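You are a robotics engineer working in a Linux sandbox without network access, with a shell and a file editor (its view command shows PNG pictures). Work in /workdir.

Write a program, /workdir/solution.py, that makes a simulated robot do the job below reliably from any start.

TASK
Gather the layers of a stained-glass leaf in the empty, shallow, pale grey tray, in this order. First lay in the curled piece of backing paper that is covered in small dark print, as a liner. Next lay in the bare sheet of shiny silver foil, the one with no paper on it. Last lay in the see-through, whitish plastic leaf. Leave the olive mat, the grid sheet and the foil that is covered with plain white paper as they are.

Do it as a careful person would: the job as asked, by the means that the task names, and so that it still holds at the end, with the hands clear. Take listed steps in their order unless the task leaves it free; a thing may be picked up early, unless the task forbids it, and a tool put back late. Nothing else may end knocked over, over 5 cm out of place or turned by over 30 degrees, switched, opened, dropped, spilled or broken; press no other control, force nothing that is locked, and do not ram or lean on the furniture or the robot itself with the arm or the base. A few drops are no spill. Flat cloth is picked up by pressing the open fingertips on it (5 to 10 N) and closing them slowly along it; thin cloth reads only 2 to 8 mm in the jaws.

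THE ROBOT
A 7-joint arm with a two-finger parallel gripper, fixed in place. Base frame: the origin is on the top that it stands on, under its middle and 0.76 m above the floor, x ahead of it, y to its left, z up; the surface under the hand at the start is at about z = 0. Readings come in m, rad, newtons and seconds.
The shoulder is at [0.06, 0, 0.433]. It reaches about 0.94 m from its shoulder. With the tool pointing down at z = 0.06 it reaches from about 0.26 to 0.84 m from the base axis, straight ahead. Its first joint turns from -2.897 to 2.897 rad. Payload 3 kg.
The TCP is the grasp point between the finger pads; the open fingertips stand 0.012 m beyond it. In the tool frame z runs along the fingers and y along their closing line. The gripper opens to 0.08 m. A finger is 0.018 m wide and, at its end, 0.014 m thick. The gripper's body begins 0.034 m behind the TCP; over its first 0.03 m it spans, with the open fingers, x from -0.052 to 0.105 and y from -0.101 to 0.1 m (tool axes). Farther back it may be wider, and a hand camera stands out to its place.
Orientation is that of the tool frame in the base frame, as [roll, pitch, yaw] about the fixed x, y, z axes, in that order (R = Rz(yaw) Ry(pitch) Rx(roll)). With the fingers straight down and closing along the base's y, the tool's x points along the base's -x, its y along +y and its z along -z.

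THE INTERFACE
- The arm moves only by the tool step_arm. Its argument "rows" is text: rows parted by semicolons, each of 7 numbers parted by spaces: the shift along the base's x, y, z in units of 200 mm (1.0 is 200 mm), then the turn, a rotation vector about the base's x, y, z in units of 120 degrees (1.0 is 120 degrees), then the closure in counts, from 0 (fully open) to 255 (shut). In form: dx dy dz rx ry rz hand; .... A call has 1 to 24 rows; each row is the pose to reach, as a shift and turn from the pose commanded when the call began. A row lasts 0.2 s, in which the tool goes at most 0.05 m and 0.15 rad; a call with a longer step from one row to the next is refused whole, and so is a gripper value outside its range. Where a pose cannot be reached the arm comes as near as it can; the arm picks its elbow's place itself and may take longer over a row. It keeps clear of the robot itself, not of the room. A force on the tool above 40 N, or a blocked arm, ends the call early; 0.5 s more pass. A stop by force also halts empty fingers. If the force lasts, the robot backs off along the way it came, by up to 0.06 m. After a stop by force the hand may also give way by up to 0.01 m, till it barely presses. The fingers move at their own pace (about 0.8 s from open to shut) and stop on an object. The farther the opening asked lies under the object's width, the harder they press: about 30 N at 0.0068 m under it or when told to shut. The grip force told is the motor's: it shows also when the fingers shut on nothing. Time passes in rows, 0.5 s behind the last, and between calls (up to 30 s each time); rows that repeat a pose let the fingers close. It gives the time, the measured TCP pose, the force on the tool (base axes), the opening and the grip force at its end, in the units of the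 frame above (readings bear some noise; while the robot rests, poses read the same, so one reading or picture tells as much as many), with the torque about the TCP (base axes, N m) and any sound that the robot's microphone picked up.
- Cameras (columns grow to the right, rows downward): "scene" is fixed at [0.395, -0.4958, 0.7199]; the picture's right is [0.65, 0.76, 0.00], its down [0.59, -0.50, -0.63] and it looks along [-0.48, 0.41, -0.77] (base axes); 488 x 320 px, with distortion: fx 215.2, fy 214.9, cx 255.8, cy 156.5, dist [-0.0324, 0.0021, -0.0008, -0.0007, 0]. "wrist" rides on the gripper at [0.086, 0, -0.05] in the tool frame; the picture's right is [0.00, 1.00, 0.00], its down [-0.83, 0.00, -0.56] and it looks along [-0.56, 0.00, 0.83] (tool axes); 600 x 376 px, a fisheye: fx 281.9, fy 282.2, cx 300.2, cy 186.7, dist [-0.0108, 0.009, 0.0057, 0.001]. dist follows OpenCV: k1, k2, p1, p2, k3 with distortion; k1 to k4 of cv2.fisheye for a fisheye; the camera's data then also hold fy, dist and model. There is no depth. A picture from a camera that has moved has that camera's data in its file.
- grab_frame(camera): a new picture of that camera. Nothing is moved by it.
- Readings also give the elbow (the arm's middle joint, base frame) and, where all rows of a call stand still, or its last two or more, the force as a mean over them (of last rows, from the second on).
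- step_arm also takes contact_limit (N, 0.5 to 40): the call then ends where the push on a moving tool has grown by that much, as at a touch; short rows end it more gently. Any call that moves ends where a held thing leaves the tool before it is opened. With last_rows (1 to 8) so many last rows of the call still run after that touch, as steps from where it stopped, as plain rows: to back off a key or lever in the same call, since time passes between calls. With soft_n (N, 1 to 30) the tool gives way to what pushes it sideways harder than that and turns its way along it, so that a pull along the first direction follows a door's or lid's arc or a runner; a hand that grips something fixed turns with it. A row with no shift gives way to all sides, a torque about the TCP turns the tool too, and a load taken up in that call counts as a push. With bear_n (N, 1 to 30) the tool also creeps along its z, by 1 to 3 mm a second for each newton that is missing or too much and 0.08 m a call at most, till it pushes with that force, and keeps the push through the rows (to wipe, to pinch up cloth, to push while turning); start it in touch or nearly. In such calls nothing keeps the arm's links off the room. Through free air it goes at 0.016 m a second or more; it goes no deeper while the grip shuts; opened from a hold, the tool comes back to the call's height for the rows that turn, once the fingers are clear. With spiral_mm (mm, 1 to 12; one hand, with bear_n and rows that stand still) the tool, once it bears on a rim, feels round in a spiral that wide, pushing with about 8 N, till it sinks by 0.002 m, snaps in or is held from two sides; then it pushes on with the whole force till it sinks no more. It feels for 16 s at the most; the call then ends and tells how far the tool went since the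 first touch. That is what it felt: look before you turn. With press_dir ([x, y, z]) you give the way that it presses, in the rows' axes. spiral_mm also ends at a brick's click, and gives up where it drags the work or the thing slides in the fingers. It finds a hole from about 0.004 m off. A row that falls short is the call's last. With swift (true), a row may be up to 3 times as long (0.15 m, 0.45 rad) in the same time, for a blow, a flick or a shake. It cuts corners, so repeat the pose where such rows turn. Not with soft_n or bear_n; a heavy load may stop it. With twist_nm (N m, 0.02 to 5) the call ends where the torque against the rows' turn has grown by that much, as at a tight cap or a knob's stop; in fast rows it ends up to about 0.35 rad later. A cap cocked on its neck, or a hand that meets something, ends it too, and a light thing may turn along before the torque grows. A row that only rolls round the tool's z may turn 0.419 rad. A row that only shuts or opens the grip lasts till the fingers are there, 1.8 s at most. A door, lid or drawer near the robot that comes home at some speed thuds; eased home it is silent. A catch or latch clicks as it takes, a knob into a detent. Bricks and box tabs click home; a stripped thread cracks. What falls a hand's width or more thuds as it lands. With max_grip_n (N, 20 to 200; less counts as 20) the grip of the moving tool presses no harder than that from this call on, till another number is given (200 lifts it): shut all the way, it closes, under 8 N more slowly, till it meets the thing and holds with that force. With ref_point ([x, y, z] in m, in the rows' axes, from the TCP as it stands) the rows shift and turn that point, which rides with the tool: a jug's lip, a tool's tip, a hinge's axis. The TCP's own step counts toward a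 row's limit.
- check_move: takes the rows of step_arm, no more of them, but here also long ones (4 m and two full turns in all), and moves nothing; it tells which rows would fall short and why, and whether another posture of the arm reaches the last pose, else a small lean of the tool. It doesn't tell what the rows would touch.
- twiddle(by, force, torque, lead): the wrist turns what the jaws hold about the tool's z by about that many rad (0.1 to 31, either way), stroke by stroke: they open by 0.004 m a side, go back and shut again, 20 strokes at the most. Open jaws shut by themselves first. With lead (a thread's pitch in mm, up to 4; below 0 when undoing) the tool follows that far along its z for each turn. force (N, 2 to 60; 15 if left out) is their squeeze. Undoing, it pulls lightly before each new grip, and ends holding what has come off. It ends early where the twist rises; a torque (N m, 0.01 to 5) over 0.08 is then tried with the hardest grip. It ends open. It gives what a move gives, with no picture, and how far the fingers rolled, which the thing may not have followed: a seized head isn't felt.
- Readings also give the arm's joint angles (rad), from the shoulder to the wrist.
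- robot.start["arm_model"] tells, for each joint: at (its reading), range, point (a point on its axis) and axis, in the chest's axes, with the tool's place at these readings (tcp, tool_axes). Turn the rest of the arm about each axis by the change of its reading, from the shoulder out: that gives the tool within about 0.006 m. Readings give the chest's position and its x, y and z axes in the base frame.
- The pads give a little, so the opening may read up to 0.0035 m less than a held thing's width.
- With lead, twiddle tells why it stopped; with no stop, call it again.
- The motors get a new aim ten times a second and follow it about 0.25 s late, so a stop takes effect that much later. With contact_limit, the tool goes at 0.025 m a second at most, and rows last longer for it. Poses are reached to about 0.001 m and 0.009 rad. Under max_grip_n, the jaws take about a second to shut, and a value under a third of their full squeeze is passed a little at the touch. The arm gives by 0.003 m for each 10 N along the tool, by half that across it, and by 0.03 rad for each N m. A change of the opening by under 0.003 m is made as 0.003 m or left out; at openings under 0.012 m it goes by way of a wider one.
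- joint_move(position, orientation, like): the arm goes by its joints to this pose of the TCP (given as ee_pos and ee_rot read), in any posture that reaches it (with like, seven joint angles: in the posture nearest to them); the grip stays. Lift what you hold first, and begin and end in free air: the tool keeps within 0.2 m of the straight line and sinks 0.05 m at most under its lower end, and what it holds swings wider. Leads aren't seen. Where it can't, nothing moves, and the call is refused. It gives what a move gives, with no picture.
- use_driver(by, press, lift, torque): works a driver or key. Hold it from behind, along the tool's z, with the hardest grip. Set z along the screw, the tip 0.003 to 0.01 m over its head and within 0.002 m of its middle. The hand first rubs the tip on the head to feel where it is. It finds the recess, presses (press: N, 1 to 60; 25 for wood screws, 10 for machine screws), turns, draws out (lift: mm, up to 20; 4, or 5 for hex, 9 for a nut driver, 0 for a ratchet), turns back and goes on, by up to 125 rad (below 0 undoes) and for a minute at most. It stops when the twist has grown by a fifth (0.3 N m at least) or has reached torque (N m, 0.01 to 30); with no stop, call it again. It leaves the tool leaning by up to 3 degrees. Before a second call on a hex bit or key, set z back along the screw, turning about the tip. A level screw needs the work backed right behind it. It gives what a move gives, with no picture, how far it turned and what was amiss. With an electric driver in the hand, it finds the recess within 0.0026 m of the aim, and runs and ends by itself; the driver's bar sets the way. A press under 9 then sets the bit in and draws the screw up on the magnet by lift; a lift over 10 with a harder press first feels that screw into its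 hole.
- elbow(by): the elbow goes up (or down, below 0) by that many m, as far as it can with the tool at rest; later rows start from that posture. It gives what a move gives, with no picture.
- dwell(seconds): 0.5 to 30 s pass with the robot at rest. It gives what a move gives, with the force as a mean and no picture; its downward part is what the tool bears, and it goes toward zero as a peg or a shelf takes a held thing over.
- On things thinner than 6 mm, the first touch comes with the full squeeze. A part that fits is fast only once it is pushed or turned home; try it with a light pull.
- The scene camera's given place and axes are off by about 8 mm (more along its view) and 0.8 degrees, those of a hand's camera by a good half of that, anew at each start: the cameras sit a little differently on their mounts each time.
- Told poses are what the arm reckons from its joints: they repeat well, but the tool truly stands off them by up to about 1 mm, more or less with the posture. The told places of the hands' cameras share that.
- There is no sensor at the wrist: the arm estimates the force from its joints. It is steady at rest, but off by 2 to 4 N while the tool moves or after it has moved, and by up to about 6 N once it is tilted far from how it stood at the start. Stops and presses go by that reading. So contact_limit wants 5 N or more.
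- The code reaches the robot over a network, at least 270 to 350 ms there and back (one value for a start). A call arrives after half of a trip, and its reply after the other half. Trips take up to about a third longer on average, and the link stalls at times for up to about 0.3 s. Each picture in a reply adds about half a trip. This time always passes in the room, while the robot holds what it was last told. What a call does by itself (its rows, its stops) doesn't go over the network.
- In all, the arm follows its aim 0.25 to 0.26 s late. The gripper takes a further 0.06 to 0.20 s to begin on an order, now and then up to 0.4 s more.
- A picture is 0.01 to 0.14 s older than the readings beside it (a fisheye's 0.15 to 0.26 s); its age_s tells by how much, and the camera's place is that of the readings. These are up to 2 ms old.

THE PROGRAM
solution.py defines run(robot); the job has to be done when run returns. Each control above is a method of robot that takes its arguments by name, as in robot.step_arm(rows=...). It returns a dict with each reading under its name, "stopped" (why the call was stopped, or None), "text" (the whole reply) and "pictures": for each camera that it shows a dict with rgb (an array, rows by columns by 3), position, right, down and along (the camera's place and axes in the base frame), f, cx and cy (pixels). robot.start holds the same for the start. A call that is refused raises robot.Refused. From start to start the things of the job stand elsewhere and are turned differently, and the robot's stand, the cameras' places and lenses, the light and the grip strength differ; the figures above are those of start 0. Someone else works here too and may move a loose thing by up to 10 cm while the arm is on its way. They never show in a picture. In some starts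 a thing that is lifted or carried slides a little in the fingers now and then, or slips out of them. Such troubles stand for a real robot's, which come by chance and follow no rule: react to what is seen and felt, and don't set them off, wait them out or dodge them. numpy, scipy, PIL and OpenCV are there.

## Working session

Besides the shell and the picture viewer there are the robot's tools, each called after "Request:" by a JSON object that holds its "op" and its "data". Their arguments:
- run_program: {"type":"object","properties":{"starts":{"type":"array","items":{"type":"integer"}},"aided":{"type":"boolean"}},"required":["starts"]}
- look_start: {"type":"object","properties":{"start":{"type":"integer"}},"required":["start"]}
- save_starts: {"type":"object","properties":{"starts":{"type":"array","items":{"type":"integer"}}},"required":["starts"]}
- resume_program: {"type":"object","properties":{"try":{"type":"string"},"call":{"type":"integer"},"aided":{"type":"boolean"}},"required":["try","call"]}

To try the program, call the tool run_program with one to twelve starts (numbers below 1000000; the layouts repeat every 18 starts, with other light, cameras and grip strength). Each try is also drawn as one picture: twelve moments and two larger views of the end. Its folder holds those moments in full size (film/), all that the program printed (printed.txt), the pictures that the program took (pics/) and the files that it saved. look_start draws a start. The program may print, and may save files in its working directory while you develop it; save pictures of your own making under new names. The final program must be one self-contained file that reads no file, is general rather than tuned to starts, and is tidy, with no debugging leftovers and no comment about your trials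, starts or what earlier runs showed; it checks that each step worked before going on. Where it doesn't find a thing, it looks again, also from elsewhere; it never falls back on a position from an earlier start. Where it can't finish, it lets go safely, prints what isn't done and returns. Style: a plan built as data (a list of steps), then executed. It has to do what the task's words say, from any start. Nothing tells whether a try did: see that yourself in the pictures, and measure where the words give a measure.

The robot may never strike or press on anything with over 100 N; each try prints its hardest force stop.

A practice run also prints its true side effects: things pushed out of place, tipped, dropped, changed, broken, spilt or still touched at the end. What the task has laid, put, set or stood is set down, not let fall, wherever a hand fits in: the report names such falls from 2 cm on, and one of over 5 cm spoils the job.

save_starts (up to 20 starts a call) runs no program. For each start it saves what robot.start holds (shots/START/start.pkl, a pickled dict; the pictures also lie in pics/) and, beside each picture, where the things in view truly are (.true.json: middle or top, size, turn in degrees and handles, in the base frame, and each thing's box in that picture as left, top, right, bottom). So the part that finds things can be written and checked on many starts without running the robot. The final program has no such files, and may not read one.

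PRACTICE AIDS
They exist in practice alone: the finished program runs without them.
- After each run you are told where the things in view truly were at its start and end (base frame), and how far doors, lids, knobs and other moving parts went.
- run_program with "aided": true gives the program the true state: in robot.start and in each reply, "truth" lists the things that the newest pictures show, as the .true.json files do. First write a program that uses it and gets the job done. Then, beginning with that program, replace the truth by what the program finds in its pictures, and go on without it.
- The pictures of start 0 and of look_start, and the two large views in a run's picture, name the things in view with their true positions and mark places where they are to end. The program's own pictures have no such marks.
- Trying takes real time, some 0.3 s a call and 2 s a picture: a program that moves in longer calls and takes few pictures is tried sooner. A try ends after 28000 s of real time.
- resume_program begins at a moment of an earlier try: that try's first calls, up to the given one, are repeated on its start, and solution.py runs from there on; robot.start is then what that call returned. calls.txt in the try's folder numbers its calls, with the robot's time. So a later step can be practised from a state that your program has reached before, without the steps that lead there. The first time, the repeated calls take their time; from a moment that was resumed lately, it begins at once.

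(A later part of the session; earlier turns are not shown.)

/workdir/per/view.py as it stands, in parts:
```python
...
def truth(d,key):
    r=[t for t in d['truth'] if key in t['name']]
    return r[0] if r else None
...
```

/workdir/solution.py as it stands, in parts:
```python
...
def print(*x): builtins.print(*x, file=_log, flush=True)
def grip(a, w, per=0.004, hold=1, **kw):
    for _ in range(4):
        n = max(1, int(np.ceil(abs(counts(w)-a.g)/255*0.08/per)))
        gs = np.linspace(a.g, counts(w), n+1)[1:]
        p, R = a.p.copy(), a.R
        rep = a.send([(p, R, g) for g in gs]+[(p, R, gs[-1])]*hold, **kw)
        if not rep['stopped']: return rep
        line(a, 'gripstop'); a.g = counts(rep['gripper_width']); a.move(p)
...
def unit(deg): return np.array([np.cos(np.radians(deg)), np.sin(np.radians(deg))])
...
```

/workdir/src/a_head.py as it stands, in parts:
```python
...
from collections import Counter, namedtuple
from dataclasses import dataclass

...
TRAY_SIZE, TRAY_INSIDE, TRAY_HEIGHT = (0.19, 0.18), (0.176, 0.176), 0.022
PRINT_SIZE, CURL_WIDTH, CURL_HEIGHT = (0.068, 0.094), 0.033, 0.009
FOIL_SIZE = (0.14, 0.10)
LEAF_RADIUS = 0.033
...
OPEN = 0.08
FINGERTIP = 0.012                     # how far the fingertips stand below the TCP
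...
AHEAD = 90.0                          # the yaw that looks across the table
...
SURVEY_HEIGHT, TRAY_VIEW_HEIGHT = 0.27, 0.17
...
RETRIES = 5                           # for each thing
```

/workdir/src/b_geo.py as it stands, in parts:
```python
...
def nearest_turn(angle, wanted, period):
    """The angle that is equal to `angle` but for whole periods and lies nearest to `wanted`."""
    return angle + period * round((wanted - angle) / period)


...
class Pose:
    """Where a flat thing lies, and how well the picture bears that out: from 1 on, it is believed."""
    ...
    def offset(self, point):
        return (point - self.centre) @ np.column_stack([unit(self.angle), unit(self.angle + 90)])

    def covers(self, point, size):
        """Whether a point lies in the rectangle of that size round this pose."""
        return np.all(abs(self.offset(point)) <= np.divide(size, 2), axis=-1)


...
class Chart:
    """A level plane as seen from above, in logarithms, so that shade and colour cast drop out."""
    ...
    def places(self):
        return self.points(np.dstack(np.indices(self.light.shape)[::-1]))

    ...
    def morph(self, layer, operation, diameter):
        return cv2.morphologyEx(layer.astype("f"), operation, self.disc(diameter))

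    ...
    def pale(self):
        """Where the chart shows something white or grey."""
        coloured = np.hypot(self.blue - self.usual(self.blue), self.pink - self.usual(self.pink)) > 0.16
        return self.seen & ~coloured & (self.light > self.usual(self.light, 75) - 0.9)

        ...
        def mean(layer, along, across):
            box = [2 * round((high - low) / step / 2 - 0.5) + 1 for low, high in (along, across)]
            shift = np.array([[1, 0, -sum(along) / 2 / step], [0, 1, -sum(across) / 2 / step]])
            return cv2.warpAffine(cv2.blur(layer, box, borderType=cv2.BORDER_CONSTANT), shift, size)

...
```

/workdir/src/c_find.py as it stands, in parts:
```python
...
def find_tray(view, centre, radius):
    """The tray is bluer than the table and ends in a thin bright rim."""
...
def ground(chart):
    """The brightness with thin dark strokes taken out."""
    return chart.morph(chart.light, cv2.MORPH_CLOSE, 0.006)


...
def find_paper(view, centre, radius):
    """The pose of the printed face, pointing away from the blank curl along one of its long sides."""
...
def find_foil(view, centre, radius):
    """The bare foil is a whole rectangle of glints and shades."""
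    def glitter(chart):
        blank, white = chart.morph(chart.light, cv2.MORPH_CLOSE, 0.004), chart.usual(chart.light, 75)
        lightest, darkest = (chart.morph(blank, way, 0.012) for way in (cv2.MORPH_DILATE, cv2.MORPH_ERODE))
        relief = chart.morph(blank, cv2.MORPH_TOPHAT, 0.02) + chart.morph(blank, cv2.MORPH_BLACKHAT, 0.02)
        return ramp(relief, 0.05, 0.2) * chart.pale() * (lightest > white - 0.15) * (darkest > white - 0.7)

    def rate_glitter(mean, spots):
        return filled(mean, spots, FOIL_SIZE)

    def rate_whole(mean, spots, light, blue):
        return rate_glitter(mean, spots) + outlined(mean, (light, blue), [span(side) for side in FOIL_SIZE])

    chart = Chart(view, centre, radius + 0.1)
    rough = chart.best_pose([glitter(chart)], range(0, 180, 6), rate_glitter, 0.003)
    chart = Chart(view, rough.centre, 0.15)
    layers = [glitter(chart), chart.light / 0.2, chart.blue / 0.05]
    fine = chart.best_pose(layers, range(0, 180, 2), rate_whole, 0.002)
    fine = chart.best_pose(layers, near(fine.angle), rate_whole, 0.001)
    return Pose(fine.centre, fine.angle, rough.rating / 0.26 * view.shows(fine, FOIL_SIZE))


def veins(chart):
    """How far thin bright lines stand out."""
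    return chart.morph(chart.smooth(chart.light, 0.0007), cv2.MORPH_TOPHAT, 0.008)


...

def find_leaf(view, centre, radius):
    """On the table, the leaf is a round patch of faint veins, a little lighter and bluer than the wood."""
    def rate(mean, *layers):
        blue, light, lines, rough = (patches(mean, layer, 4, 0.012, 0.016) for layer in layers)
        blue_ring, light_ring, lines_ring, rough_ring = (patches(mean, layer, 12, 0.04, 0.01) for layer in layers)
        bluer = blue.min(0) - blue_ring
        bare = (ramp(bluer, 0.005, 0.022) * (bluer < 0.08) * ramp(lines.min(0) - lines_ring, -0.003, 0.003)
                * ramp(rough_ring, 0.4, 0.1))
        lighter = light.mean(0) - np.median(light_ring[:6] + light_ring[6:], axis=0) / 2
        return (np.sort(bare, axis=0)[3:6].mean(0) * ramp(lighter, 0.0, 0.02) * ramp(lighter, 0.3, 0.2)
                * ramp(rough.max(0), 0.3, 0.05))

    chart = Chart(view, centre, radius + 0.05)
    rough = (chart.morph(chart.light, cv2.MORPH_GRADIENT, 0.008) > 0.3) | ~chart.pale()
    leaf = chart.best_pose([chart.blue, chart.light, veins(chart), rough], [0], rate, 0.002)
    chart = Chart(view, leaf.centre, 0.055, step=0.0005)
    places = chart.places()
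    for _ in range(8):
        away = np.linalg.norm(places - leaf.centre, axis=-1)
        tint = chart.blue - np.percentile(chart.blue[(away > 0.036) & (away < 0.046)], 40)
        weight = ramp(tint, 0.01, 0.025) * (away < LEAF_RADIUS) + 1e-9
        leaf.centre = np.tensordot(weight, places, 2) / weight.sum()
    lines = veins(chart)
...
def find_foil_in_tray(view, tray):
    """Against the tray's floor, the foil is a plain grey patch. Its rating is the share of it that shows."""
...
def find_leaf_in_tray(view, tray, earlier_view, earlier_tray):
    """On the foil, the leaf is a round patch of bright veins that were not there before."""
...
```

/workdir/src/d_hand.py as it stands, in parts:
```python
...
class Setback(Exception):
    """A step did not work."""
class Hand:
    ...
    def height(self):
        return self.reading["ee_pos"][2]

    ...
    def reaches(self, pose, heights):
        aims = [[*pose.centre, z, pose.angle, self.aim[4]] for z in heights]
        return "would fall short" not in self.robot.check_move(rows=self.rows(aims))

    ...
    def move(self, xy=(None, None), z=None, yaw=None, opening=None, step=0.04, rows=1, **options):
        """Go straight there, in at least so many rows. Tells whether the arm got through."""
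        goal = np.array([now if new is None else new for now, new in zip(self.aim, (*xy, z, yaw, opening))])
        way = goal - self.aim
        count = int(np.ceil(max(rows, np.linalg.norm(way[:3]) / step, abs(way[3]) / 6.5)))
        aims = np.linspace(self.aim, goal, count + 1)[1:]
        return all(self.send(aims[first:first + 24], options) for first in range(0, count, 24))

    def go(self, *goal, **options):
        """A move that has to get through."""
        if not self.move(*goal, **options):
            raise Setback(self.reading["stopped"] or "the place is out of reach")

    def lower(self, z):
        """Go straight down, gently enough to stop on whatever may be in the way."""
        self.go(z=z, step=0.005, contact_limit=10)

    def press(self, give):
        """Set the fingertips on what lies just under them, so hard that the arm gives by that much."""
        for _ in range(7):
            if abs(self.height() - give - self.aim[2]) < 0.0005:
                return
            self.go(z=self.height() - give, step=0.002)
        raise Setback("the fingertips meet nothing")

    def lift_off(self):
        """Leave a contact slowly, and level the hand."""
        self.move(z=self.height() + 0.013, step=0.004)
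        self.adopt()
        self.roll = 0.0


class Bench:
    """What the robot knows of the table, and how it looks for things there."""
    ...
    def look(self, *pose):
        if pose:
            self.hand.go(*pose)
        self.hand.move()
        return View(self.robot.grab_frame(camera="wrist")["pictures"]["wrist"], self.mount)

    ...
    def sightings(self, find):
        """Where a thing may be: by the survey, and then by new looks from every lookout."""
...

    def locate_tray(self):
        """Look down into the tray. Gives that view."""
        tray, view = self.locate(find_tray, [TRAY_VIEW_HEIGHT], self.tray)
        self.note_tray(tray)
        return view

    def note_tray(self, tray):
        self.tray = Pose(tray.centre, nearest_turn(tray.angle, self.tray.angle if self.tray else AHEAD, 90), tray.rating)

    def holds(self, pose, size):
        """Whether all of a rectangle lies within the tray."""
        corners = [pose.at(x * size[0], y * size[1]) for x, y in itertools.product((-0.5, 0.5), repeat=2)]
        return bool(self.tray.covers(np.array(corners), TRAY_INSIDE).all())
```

```bash
cd /workdir; sed -i 's#rough.rating / 0.26 \*#rough.rating / 0.3 *#' src/c_find.py
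cat > src/e_layers.py <<'E'
# ---------------------------------------------------------------- the layers

class Layer:
    """A sheet on its way into the tray.

    `pose` is where it was last seen, `grip` the hand's pose where it took the sheet, and `goal`
    the hand's pose for laying it down.
    """

    def __init__(self, bench, below=None):
        self.bench, self.hand, self.below = bench, bench.hand, below
        self.pose = self.view = self.grip = self.goal = self.spot = None

    def locate(self):
        self.pose, self.view = self.bench.locate(self.find, self.look_heights, self.pose)

    def hover(self, grip, opening):
        self.hand.go(grip.centre, 0.06, grip.angle, opening)
        self.grip = grip

    def pick_up(self):
        self.grasp()
        self.hand.go(self.hand.pose().centre + self.way_out, self.carry_height, step=0.02)
        if not self.is_held(self.bench.look()):
            raise Setback("it did not come along")

    def carry(self):
        """Bring the sheet over its place, following the tray if that has been moved."""
        for _ in range(4):
            self.goal = self.goal_in(self.bench.tray)
            view = self.bench.look(self.goal.centre, self.carry_height, self.goal.angle)
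            if not self.is_held(view):
                raise Setback("it is no longer in the hand")
            tray = find_tray(view, self.bench.tray.centre, 0.12)
            if tray.rating > 0.6 and np.linalg.norm(tray.centre - self.bench.tray.centre) < 0.008:
                return
            self.hand.go(z=TRAY_VIEW_HEIGHT)
            self.bench.locate_tray()
        raise Setback("the tray does not stay in sight")

    def check(self):
        if not self.lies_in_tray():
            raise Setback("it does not lie in the tray")

    def lies_in_tray(self):
        self.view = self.bench.locate_tray()
        self.tray = self.bench.tray
        pose = self.find_in_tray()
        if pose:
            self.spot, self.grip = self.tray.offset(pose.centre), None
        return bool(pose)

    def set_down(self, pose):
        self.hand.go(pose.centre, yaw=pose.angle, step=0.02)
        self.hand.lower(self.release_height)
        self.release()
        self.hand.lift_off()
        self.hand.go(z=0.07, step=0.015)
        self.hand.go(z=0.1, opening=OPEN)

    def lay(self):
        self.set_down(self.goal)

    def recover(self):
        """Get clear after a setback. Gives the step to go on with."""
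        if self.hand.height() < 0.04:
            self.hand.lift_off()
        self.hand.move(z=max(self.hand.height(), self.carry_height))
        if self.grip and self.is_held(self.bench.look()):
            return self.carry
        self.hand.move(z=max(self.hand.height(), 0.1), opening=OPEN)
        taken, self.grip = self.grip, None
        return self.check if taken and self.goal and self.lies_in_tray() else self.locate

    def give_up(self):
        """Lay the sheet back where it came from."""
        if self.grip:
            self.hand.go(self.grip.centre + self.way_out, self.carry_height, self.grip.angle)
            self.set_down(Pose(self.grip.centre + self.way_out, self.grip.angle))


class Paper(Layer):
    """The paper is taken by its curl, which stands up from the table."""

    name, find = "the printed backing paper", staticmethod(find_paper)
    look_heights, carry_height, release_height = (0.18, 0.13), 0.105, 0.021
    way_out = np.array([0.02, 0.0])
    on_curl = (-0.0465, -0.029)
    face_in_tray = (0.002, -0.003)

    def grip_on(self, face):
        return Pose(face.at(*self.on_curl), nearest_turn(face.angle + 90, AHEAD, 180))

    def draw_near(self):
        """Where the curl lies too near the robot, hook one finger behind it and draw the paper out."""
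        for _ in range(3):
            if self.hand.reaches(self.grip_on(self.pose), (0.06, 0.019)):
                return
            face = self.pose
            yaw = face.angle + 158
            hook = Pose(face.at(-0.078, 0.0) - OPEN / 2 * unit(yaw + 90), face.angle)
            self.hand.go(hook.at(0.04, 0.0), 0.07, yaw, OPEN)
            self.hand.go(hook.centre, 0.035, step=0.02)
            self.hand.lower(0.018)
            self.hand.go(hook.at(0.036, -0.004), step=0.005)
            self.hand.go(z=0.04, step=0.01)
            self.locate()
        raise Setback("its curl stays out of reach")

    def grasp(self):
        self.hover(self.grip_on(self.pose), 0.055)
        self.hand.lower(0.019)
        self.hand.move(opening=0.006, rows=12)
        self.hand.go(z=0.034, opening=0.006, step=0.005)

    def is_held(self, view):
        """Print shows just before the pads, and the paper no longer lies where it was."""
        hand = self.hand.pose()
        chart = Chart(view, hand.centre, 0.04, self.hand.height() - FINGERTIP, 0.0005, whole=True)
        strokes = ground(chart) - chart.light
        beside = [Pose(hand.at(-0.014, side), hand.angle).covers(chart.places(), (0.012, 0.022)) for side in (-0.012, 0.012)]
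        return max(strokes[box].mean() for box in beside) > 0.035 and not self.still_lies(view)

    def still_lies(self, view):
        pose = find_paper(view, self.pose.centre, 0.02)
        return pose.rating >= 1 and np.linalg.norm(pose.centre - self.pose.centre) < 0.02

    def goal_in(self, tray):
        face = Pose(tray.at(*self.face_in_tray), tray.angle)
        return Pose(face.at(*self.on_curl), nearest_turn(face.angle + self.grip.angle - self.pose.angle, AHEAD, 360))

    def release(self):
        self.hand.move(opening=0.043, rows=8)
        self.hand.move(opening=0.043)

    def find_in_tray(self):
        face = find_paper(self.view, self.tray.centre, 0.08)
        whole = Pose(face.at(-CURL_WIDTH / 2, 0.0), face.angle)
        return face if face.rating >= 1 and self.bench.holds(whole, (PRINT_SIZE[0] + CURL_WIDTH, PRINT_SIZE[1])) else None


class Foil(Layer):
    """The foil is pinched up in a pleat, which is smoothed out again in the tray."""

    name, find = "the bare foil", staticmethod(find_foil)
    look_heights, carry_height, release_height = (0.17, 0.17), 0.1, 0.02
    way_out = np.zeros(2)
    beyond_face = 0.016

    def grasp(self):
        self.hover(Pose(self.pose.centre, nearest_turn(self.pose.angle + 90, AHEAD, 180)), 0.066)
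        self.hand.lower(0.015)
        for _ in range(3):
            self.hand.press(0.0028)
            if self.hand.move(opening=0.0, rows=12):
                break
        self.hand.go(z=0.026, opening=0.0, step=0.005)

    def is_held(self, view):
        return 0.0007 < self.hand.reading["gripper_width"] < 0.008

    def goal_in(self, tray):
        room = np.subtract(TRAY_INSIDE, FOIL_SIZE[::-1]) / 2 - 0.012
        return Pose(tray.at(*np.clip(self.below.spot + [self.beyond_face, 0.0], -room, room)), tray.angle)

    def release(self):
        self.hand.move(z=0.0175)
        self.hand.move(opening=0.012, rows=2)
        self.hand.move(opening=0.012, rows=8, bear_n=9)
        for opening in (0.03, 0.05):
            self.hand.move(opening=opening, rows=5, bear_n=9)

    def find_in_tray(self):
        foil = find_foil_in_tray(self.view, self.tray)
        return foil if foil.rating > 0.45 else None


class Leaf(Layer):
    """One finger slides the leaf against the other, which stands on the table, until it arches between them."""

    name = "the plastic leaf"
    look_heights, carry_height, release_height = (0.17, 0.11), 0.065, 0.032
    way_out = np.zeros(2)

    def find(self, view, centre, radius):
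        return find_leaf(view, centre, radius, self.bench.tray)

    def free_side(self):
        """The direction in which a finger has room on the table beside the leaf."""
        chart = Chart(self.view, self.pose.centre, 0.07)
        taken = cluttered(chart) | self.bench.tray.covers(chart.places(), np.add(TRAY_SIZE, 0.004))

        def hindrance(side):
            finger = Pose(Pose(self.pose.centre, side).at(LEAF_RADIUS + 0.01, 0.0), side)
            return taken[finger.covers(chart.places(), (0.02, 0.024))].mean() + abs(side) / 500

        return min(range(-90, 91, 15), key=hindrance)

    def grasp(self):
        leaf = Pose(self.pose.centre, self.free_side())
        self.hand.roll = 0.5
        self.hover(Pose(leaf.at(0.0055, 0.0), leaf.angle + 90), 0.058)
        self.hand.lower(0.015)
        self.hand.press(0.0034)
        for rows in (5, 3, 2):
            if self.hand.move(leaf.at(0.0175, 0.0), opening=0.028, rows=rows):
                break
        self.hand.go(z=0.024, opening=0.028, step=0.004)
        self.hand.roll = 0.0

    def is_held(self, view):
        """Veins show between the pads, nearer and so brighter than they would on the table."""
        hand = self.hand.pose()
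        chart = Chart(view, hand.centre, 0.03, self.hand.height(), 0.0005, whole=True)
        return veins(chart)[hand.covers(chart.places(), (0.024, 0.014))].mean() > 0.04

    def goal_in(self, tray):
        centre = tray.at(*(self.below.spot - [0.008, 0.0]))
        return Pose(centre - 0.007 * unit(self.grip.angle - 90), self.grip.angle)

    def release(self):
        """Only the finger at the leaf's edge gives way, so that the other drags nothing along."""
        self.hand.move(self.hand.pose().at(0.0, -0.025), opening=0.078, rows=10)
        self.hand.move(opening=0.078)

    def find_in_tray(self):
        leaf = find_leaf_in_tray(self.view, self.tray, self.below.view, self.below.tray)
        return leaf if leaf.rating >= 1 and self.bench.holds(leaf, (LEAF_RADIUS * 1.4,) * 2) else None


E
cat > src/f_plan.py <<'E'
# ---------------------------------------------------------------- the plan

Step = namedtuple("Step", "words owner action")


def build_plan(bench):
    paper = Paper(bench)
    foil = Foil(bench, below=paper)
    leaf = Leaf(bench, below=foil)
    plan = [Step("look over the table", bench, bench.survey), Step("find the tray", bench, bench.sight_tray)]
    for layer in (paper, foil, leaf):
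        plan.append(Step(f"find {layer.name}", layer, layer.locate))
        if layer is paper:
            plan.append(Step(f"bring {layer.name} within reach", layer, layer.draw_near))
        plan += [Step(f"pick up {layer.name}", layer, layer.pick_up),
                 Step(f"carry {layer.name} to the tray", layer, layer.carry),
                 Step(f"lay {layer.name} in", layer, layer.lay),
                 Step(f"see that {layer.name} lies in the tray", layer, layer.check)]
    return plan


def execute(plan, troubles):
    """Work through the plan, taking up again after a setback. Gives the steps that are left."""
    actions, setbacks = [step.action for step in plan], Counter()
    index, recovering = 0, False
    while index < len(plan) and setbacks[plan[index].owner] <= RETRIES:
        step = plan[index]
        try:
            if recovering:
                index, recovering = actions.index(step.owner.recover()), False
            else:
                step.action()
                index += 1
        except troubles as trouble:
            print(f"Could not {step.words}: {trouble}")
            setbacks[step.owner] += 1
            recovering = True
    return plan[index:]


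def run(robot):
    bench, troubles = Bench(robot), (Setback, robot.Refused)
    left = execute(build_plan(bench), troubles)
    if not left:
        print("The paper, the foil and the leaf lie in the tray.")
        return
    with suppress(*troubles):
        left[0].owner.give_up()
    with suppress(*troubles):
        bench.hand.move(z=max(bench.hand.height(), TRAY_VIEW_HEIGHT))
    print("Not done:", "; ".join(step.words for step in left))
E
python - <<'E'
p='/workdir/src/a_head.py'; s=open(p).read()
s=s.replace("from dataclasses","from contextlib import suppress\nfrom dataclasses"); open(p,'w').write(s)
p='/workdir/src/c_find.py'; s=open(p).read()
s=s.replace('''def find_leaf(view, centre, radius):''','''def cluttered(chart):
    """Where there are hard edges or colours, and so no bare table."""
    return (chart.morph(chart.light, cv2.MORPH_GRADIENT, 0.008) > 0.3) | ~chart.pale()


def find_leaf(view, centre, radius, tray):''')
s=s.replace('''    rough = (chart.morph(chart.light, cv2.MORPH_GRADIENT, 0.008) > 0.3) | ~chart.pale()\n''','''    rough = cluttered(chart) | tray.covers(chart.places(), TRAY_INSIDE)\n''')
open(p,'w').write(s)
p='/workdir/src/d_hand.py'; s=open(p).read()
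s=s.replace('''    def locate_tray(self):''','''    def sight_tray(self):
        tray = next((pose for pose in self.sightings(find_tray) if pose.rating >= 1.3), None)
        if not tray:
            raise Setback("it is nowhere to be seen")
        self.note_tray(tray)

    def locate_tray(self):''')
s=s.rstrip('\n')+'''

    def recover(self):
        return self.survey

    def give_up(self):
        """Looking leaves nothing in the hand."""


'''
open(p,'w').write(s)
E
cat > dev/spy.py <<'E'


# ================= development wrapper (never part of the final file)
import pickle as _pk, sys as _sys
_log = open('log.txt', 'w')
def _say(*x): print(*x, file=_log, flush=True)
class _Spy:
    def __init__(s, r): s.r, s.start, s.Refused, s.truth, s.n, s.last, s.tag, s.calls = r, r.start, r.Refused, {}, 0, r.start, '', 0; s.note(r.start)
    def note(s, rep):
        for t in rep.get('truth') or []: s.truth[t['name']] = t
    def st(s, key):
        ts = [t for n, t in s.truth.items() if key in n]
        if not ts: return ''
        t = ts[0]
        if key == 'marker tray': return f"tray{[round(v*1e3) for v in t['centre'][:2]]} {t['yaw']}"
        return f"{key[:5]} c{[round(v*1e3) for v in t['centre']]} top{round(t.get('top_z',0)*1e3)} o{t.get('lies_open')} ".replace(', ', ',')+str([[round(v*1e3) for v in c] for c in t.get('own_corners', [])]).replace(' ', '')
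    def key(s): return 'printed' if 'paper' in s.tag else 'flat foil' if 'foil' in s.tag else 'acetate' if 'leaf' in s.tag else 'marker tray'
    def check_move(s, **kw):
        s.calls += 1; rep = s.r.check_move(**kw); _say('  check', rep['text'][:200]); return rep
    def step_arm(s, **kw):
        s.calls += 1; r = s.last = s.r.step_arm(**kw); s.note(r)
        R = Rotation.from_euler('xyz', r['ee_rot']); y = R.as_euler('ZXY', degrees=True)
        if r['ee_pos'][2] < 0.08 or r['stopped'] or 'out of reach' in r['text']:
            _say(f"  #{s.calls} t{r['clock']:.0f} p{[round(v*1e3,1) for v in r['ee_pos']]} y{y[0]:.0f} r{y[1]:+.1f} F{r['wrist_force']} w{r['gripper_width']*1e3:.1f} g{r['gripper_force']}".replace(', ', ','), *[k for k in kw if k != 'rows'], 'SHORT' if 'out of reach' in r['text'] else '', ('STOP '+r['stopped'][:110]) if r['stopped'] else '', s.st(s.key()) if r['ee_pos'][2] < 0.08 else '')
        return r
    def grab_frame(s, **kw):
        s.calls += 1; rep = s.r.grab_frame(**kw); s.note(rep); s.n += 1
        pic = rep['pictures'][kw['camera']]; name = f"x{s.n:02d}_{s.tag}"
        cv2.imwrite(name+'.png', pic['rgb'][..., ::-1])
        _pk.dump({'pic': pic, 'truth': rep.get('truth'), 'ee_pos': s.last['ee_pos'], 'ee_rot': s.last['ee_rot'], 'mount': s.bench.mount.copy()}, open(name+'.pkl', 'wb'))
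        _say(f"  #{s.calls} pic {name} p{[round(v*1e3) for v in s.last['ee_pos']]} w{s.last['gripper_width']*1e3:.1f}")
        return rep
def _watch(name, spy, key):
    f = globals()[name]
    def g(*a):
        p = f(*a); _say(f"    {name} {np.round(p.centre*1e3).astype(int).tolist()} a{p.angle:.0f} r{p.rating:.2f} |", spy.st(key)); return p
    globals()[name] = g; return g
_run, _build = run, build_plan
def variant(robot, n): return int(round(abs(robot.start['ee_pos'][0])*1e4+abs(robot.start['ee_pos'][1])*1e4+robot.start['pictures']['wrist']['f']*1e3)) % n
def tweak(robot, spy): pass
def run(robot):
    global build_plan
    spy = _Spy(robot)
    Paper.find = staticmethod(_watch('find_paper', spy, 'printed')); Foil.find = staticmethod(_watch('find_foil', spy, 'flat foil'))
    for n, k in (('find_leaf', 'acetate'), ('find_tray', 'marker tray'), ('find_foil_in_tray', 'flat foil'), ('find_leaf_in_tray', 'acetate')): _watch(n, spy, k)
    def build(bench):
        spy.bench = bench; out = []
        for st in _build(bench):
            class A:
                def __init__(s, st): s.st = st
                def __eq__(s, o): return s.st.action == o
                def __call__(s):
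                    w = s.st.words; spy.tag = w.split()[0]+'_'+next((k for k in ('paper', 'foil', 'leaf') if k in w), 'tray'); _say('==', w)
                    try: s.st.action()
                    except Exception as e: _say('!! SETBACK', repr(e)[:200]); raise
            out.append(Step(st.words, st.owner, A(st)))
        return out
    build_plan = build
    tweak(robot, spy)
    _run(spy)
    _say('END', *[spy.st(k) for k in ('marker tray', 'printed', 'flat foil', 'acetate')])
E
cat > dev/tw1.py <<'E'
def tweak(robot, spy):
    v = variant(robot, 3); _say('variant', v)
    if v == 1: Paper.face_in_tray = (0.010, -0.003); Foil.beyond_face = -0.0165
    if v == 2: Paper.face_in_tray = (0.008, -0.003); Foil.beyond_face = 0.0
E
cat > dev/b.sh <<'E'
#!/bin/bash
cd /workdir; cat src/*.py "$@" > solution.py; python -m py_compile solution.py && python -m pyflakes solution.py 2>/dev/null; wc -l solution.py
E
chmod +x dev/b.sh; dev/b.sh dev/spy.py dev/tw1.py
```

```text
934 solution.py
```

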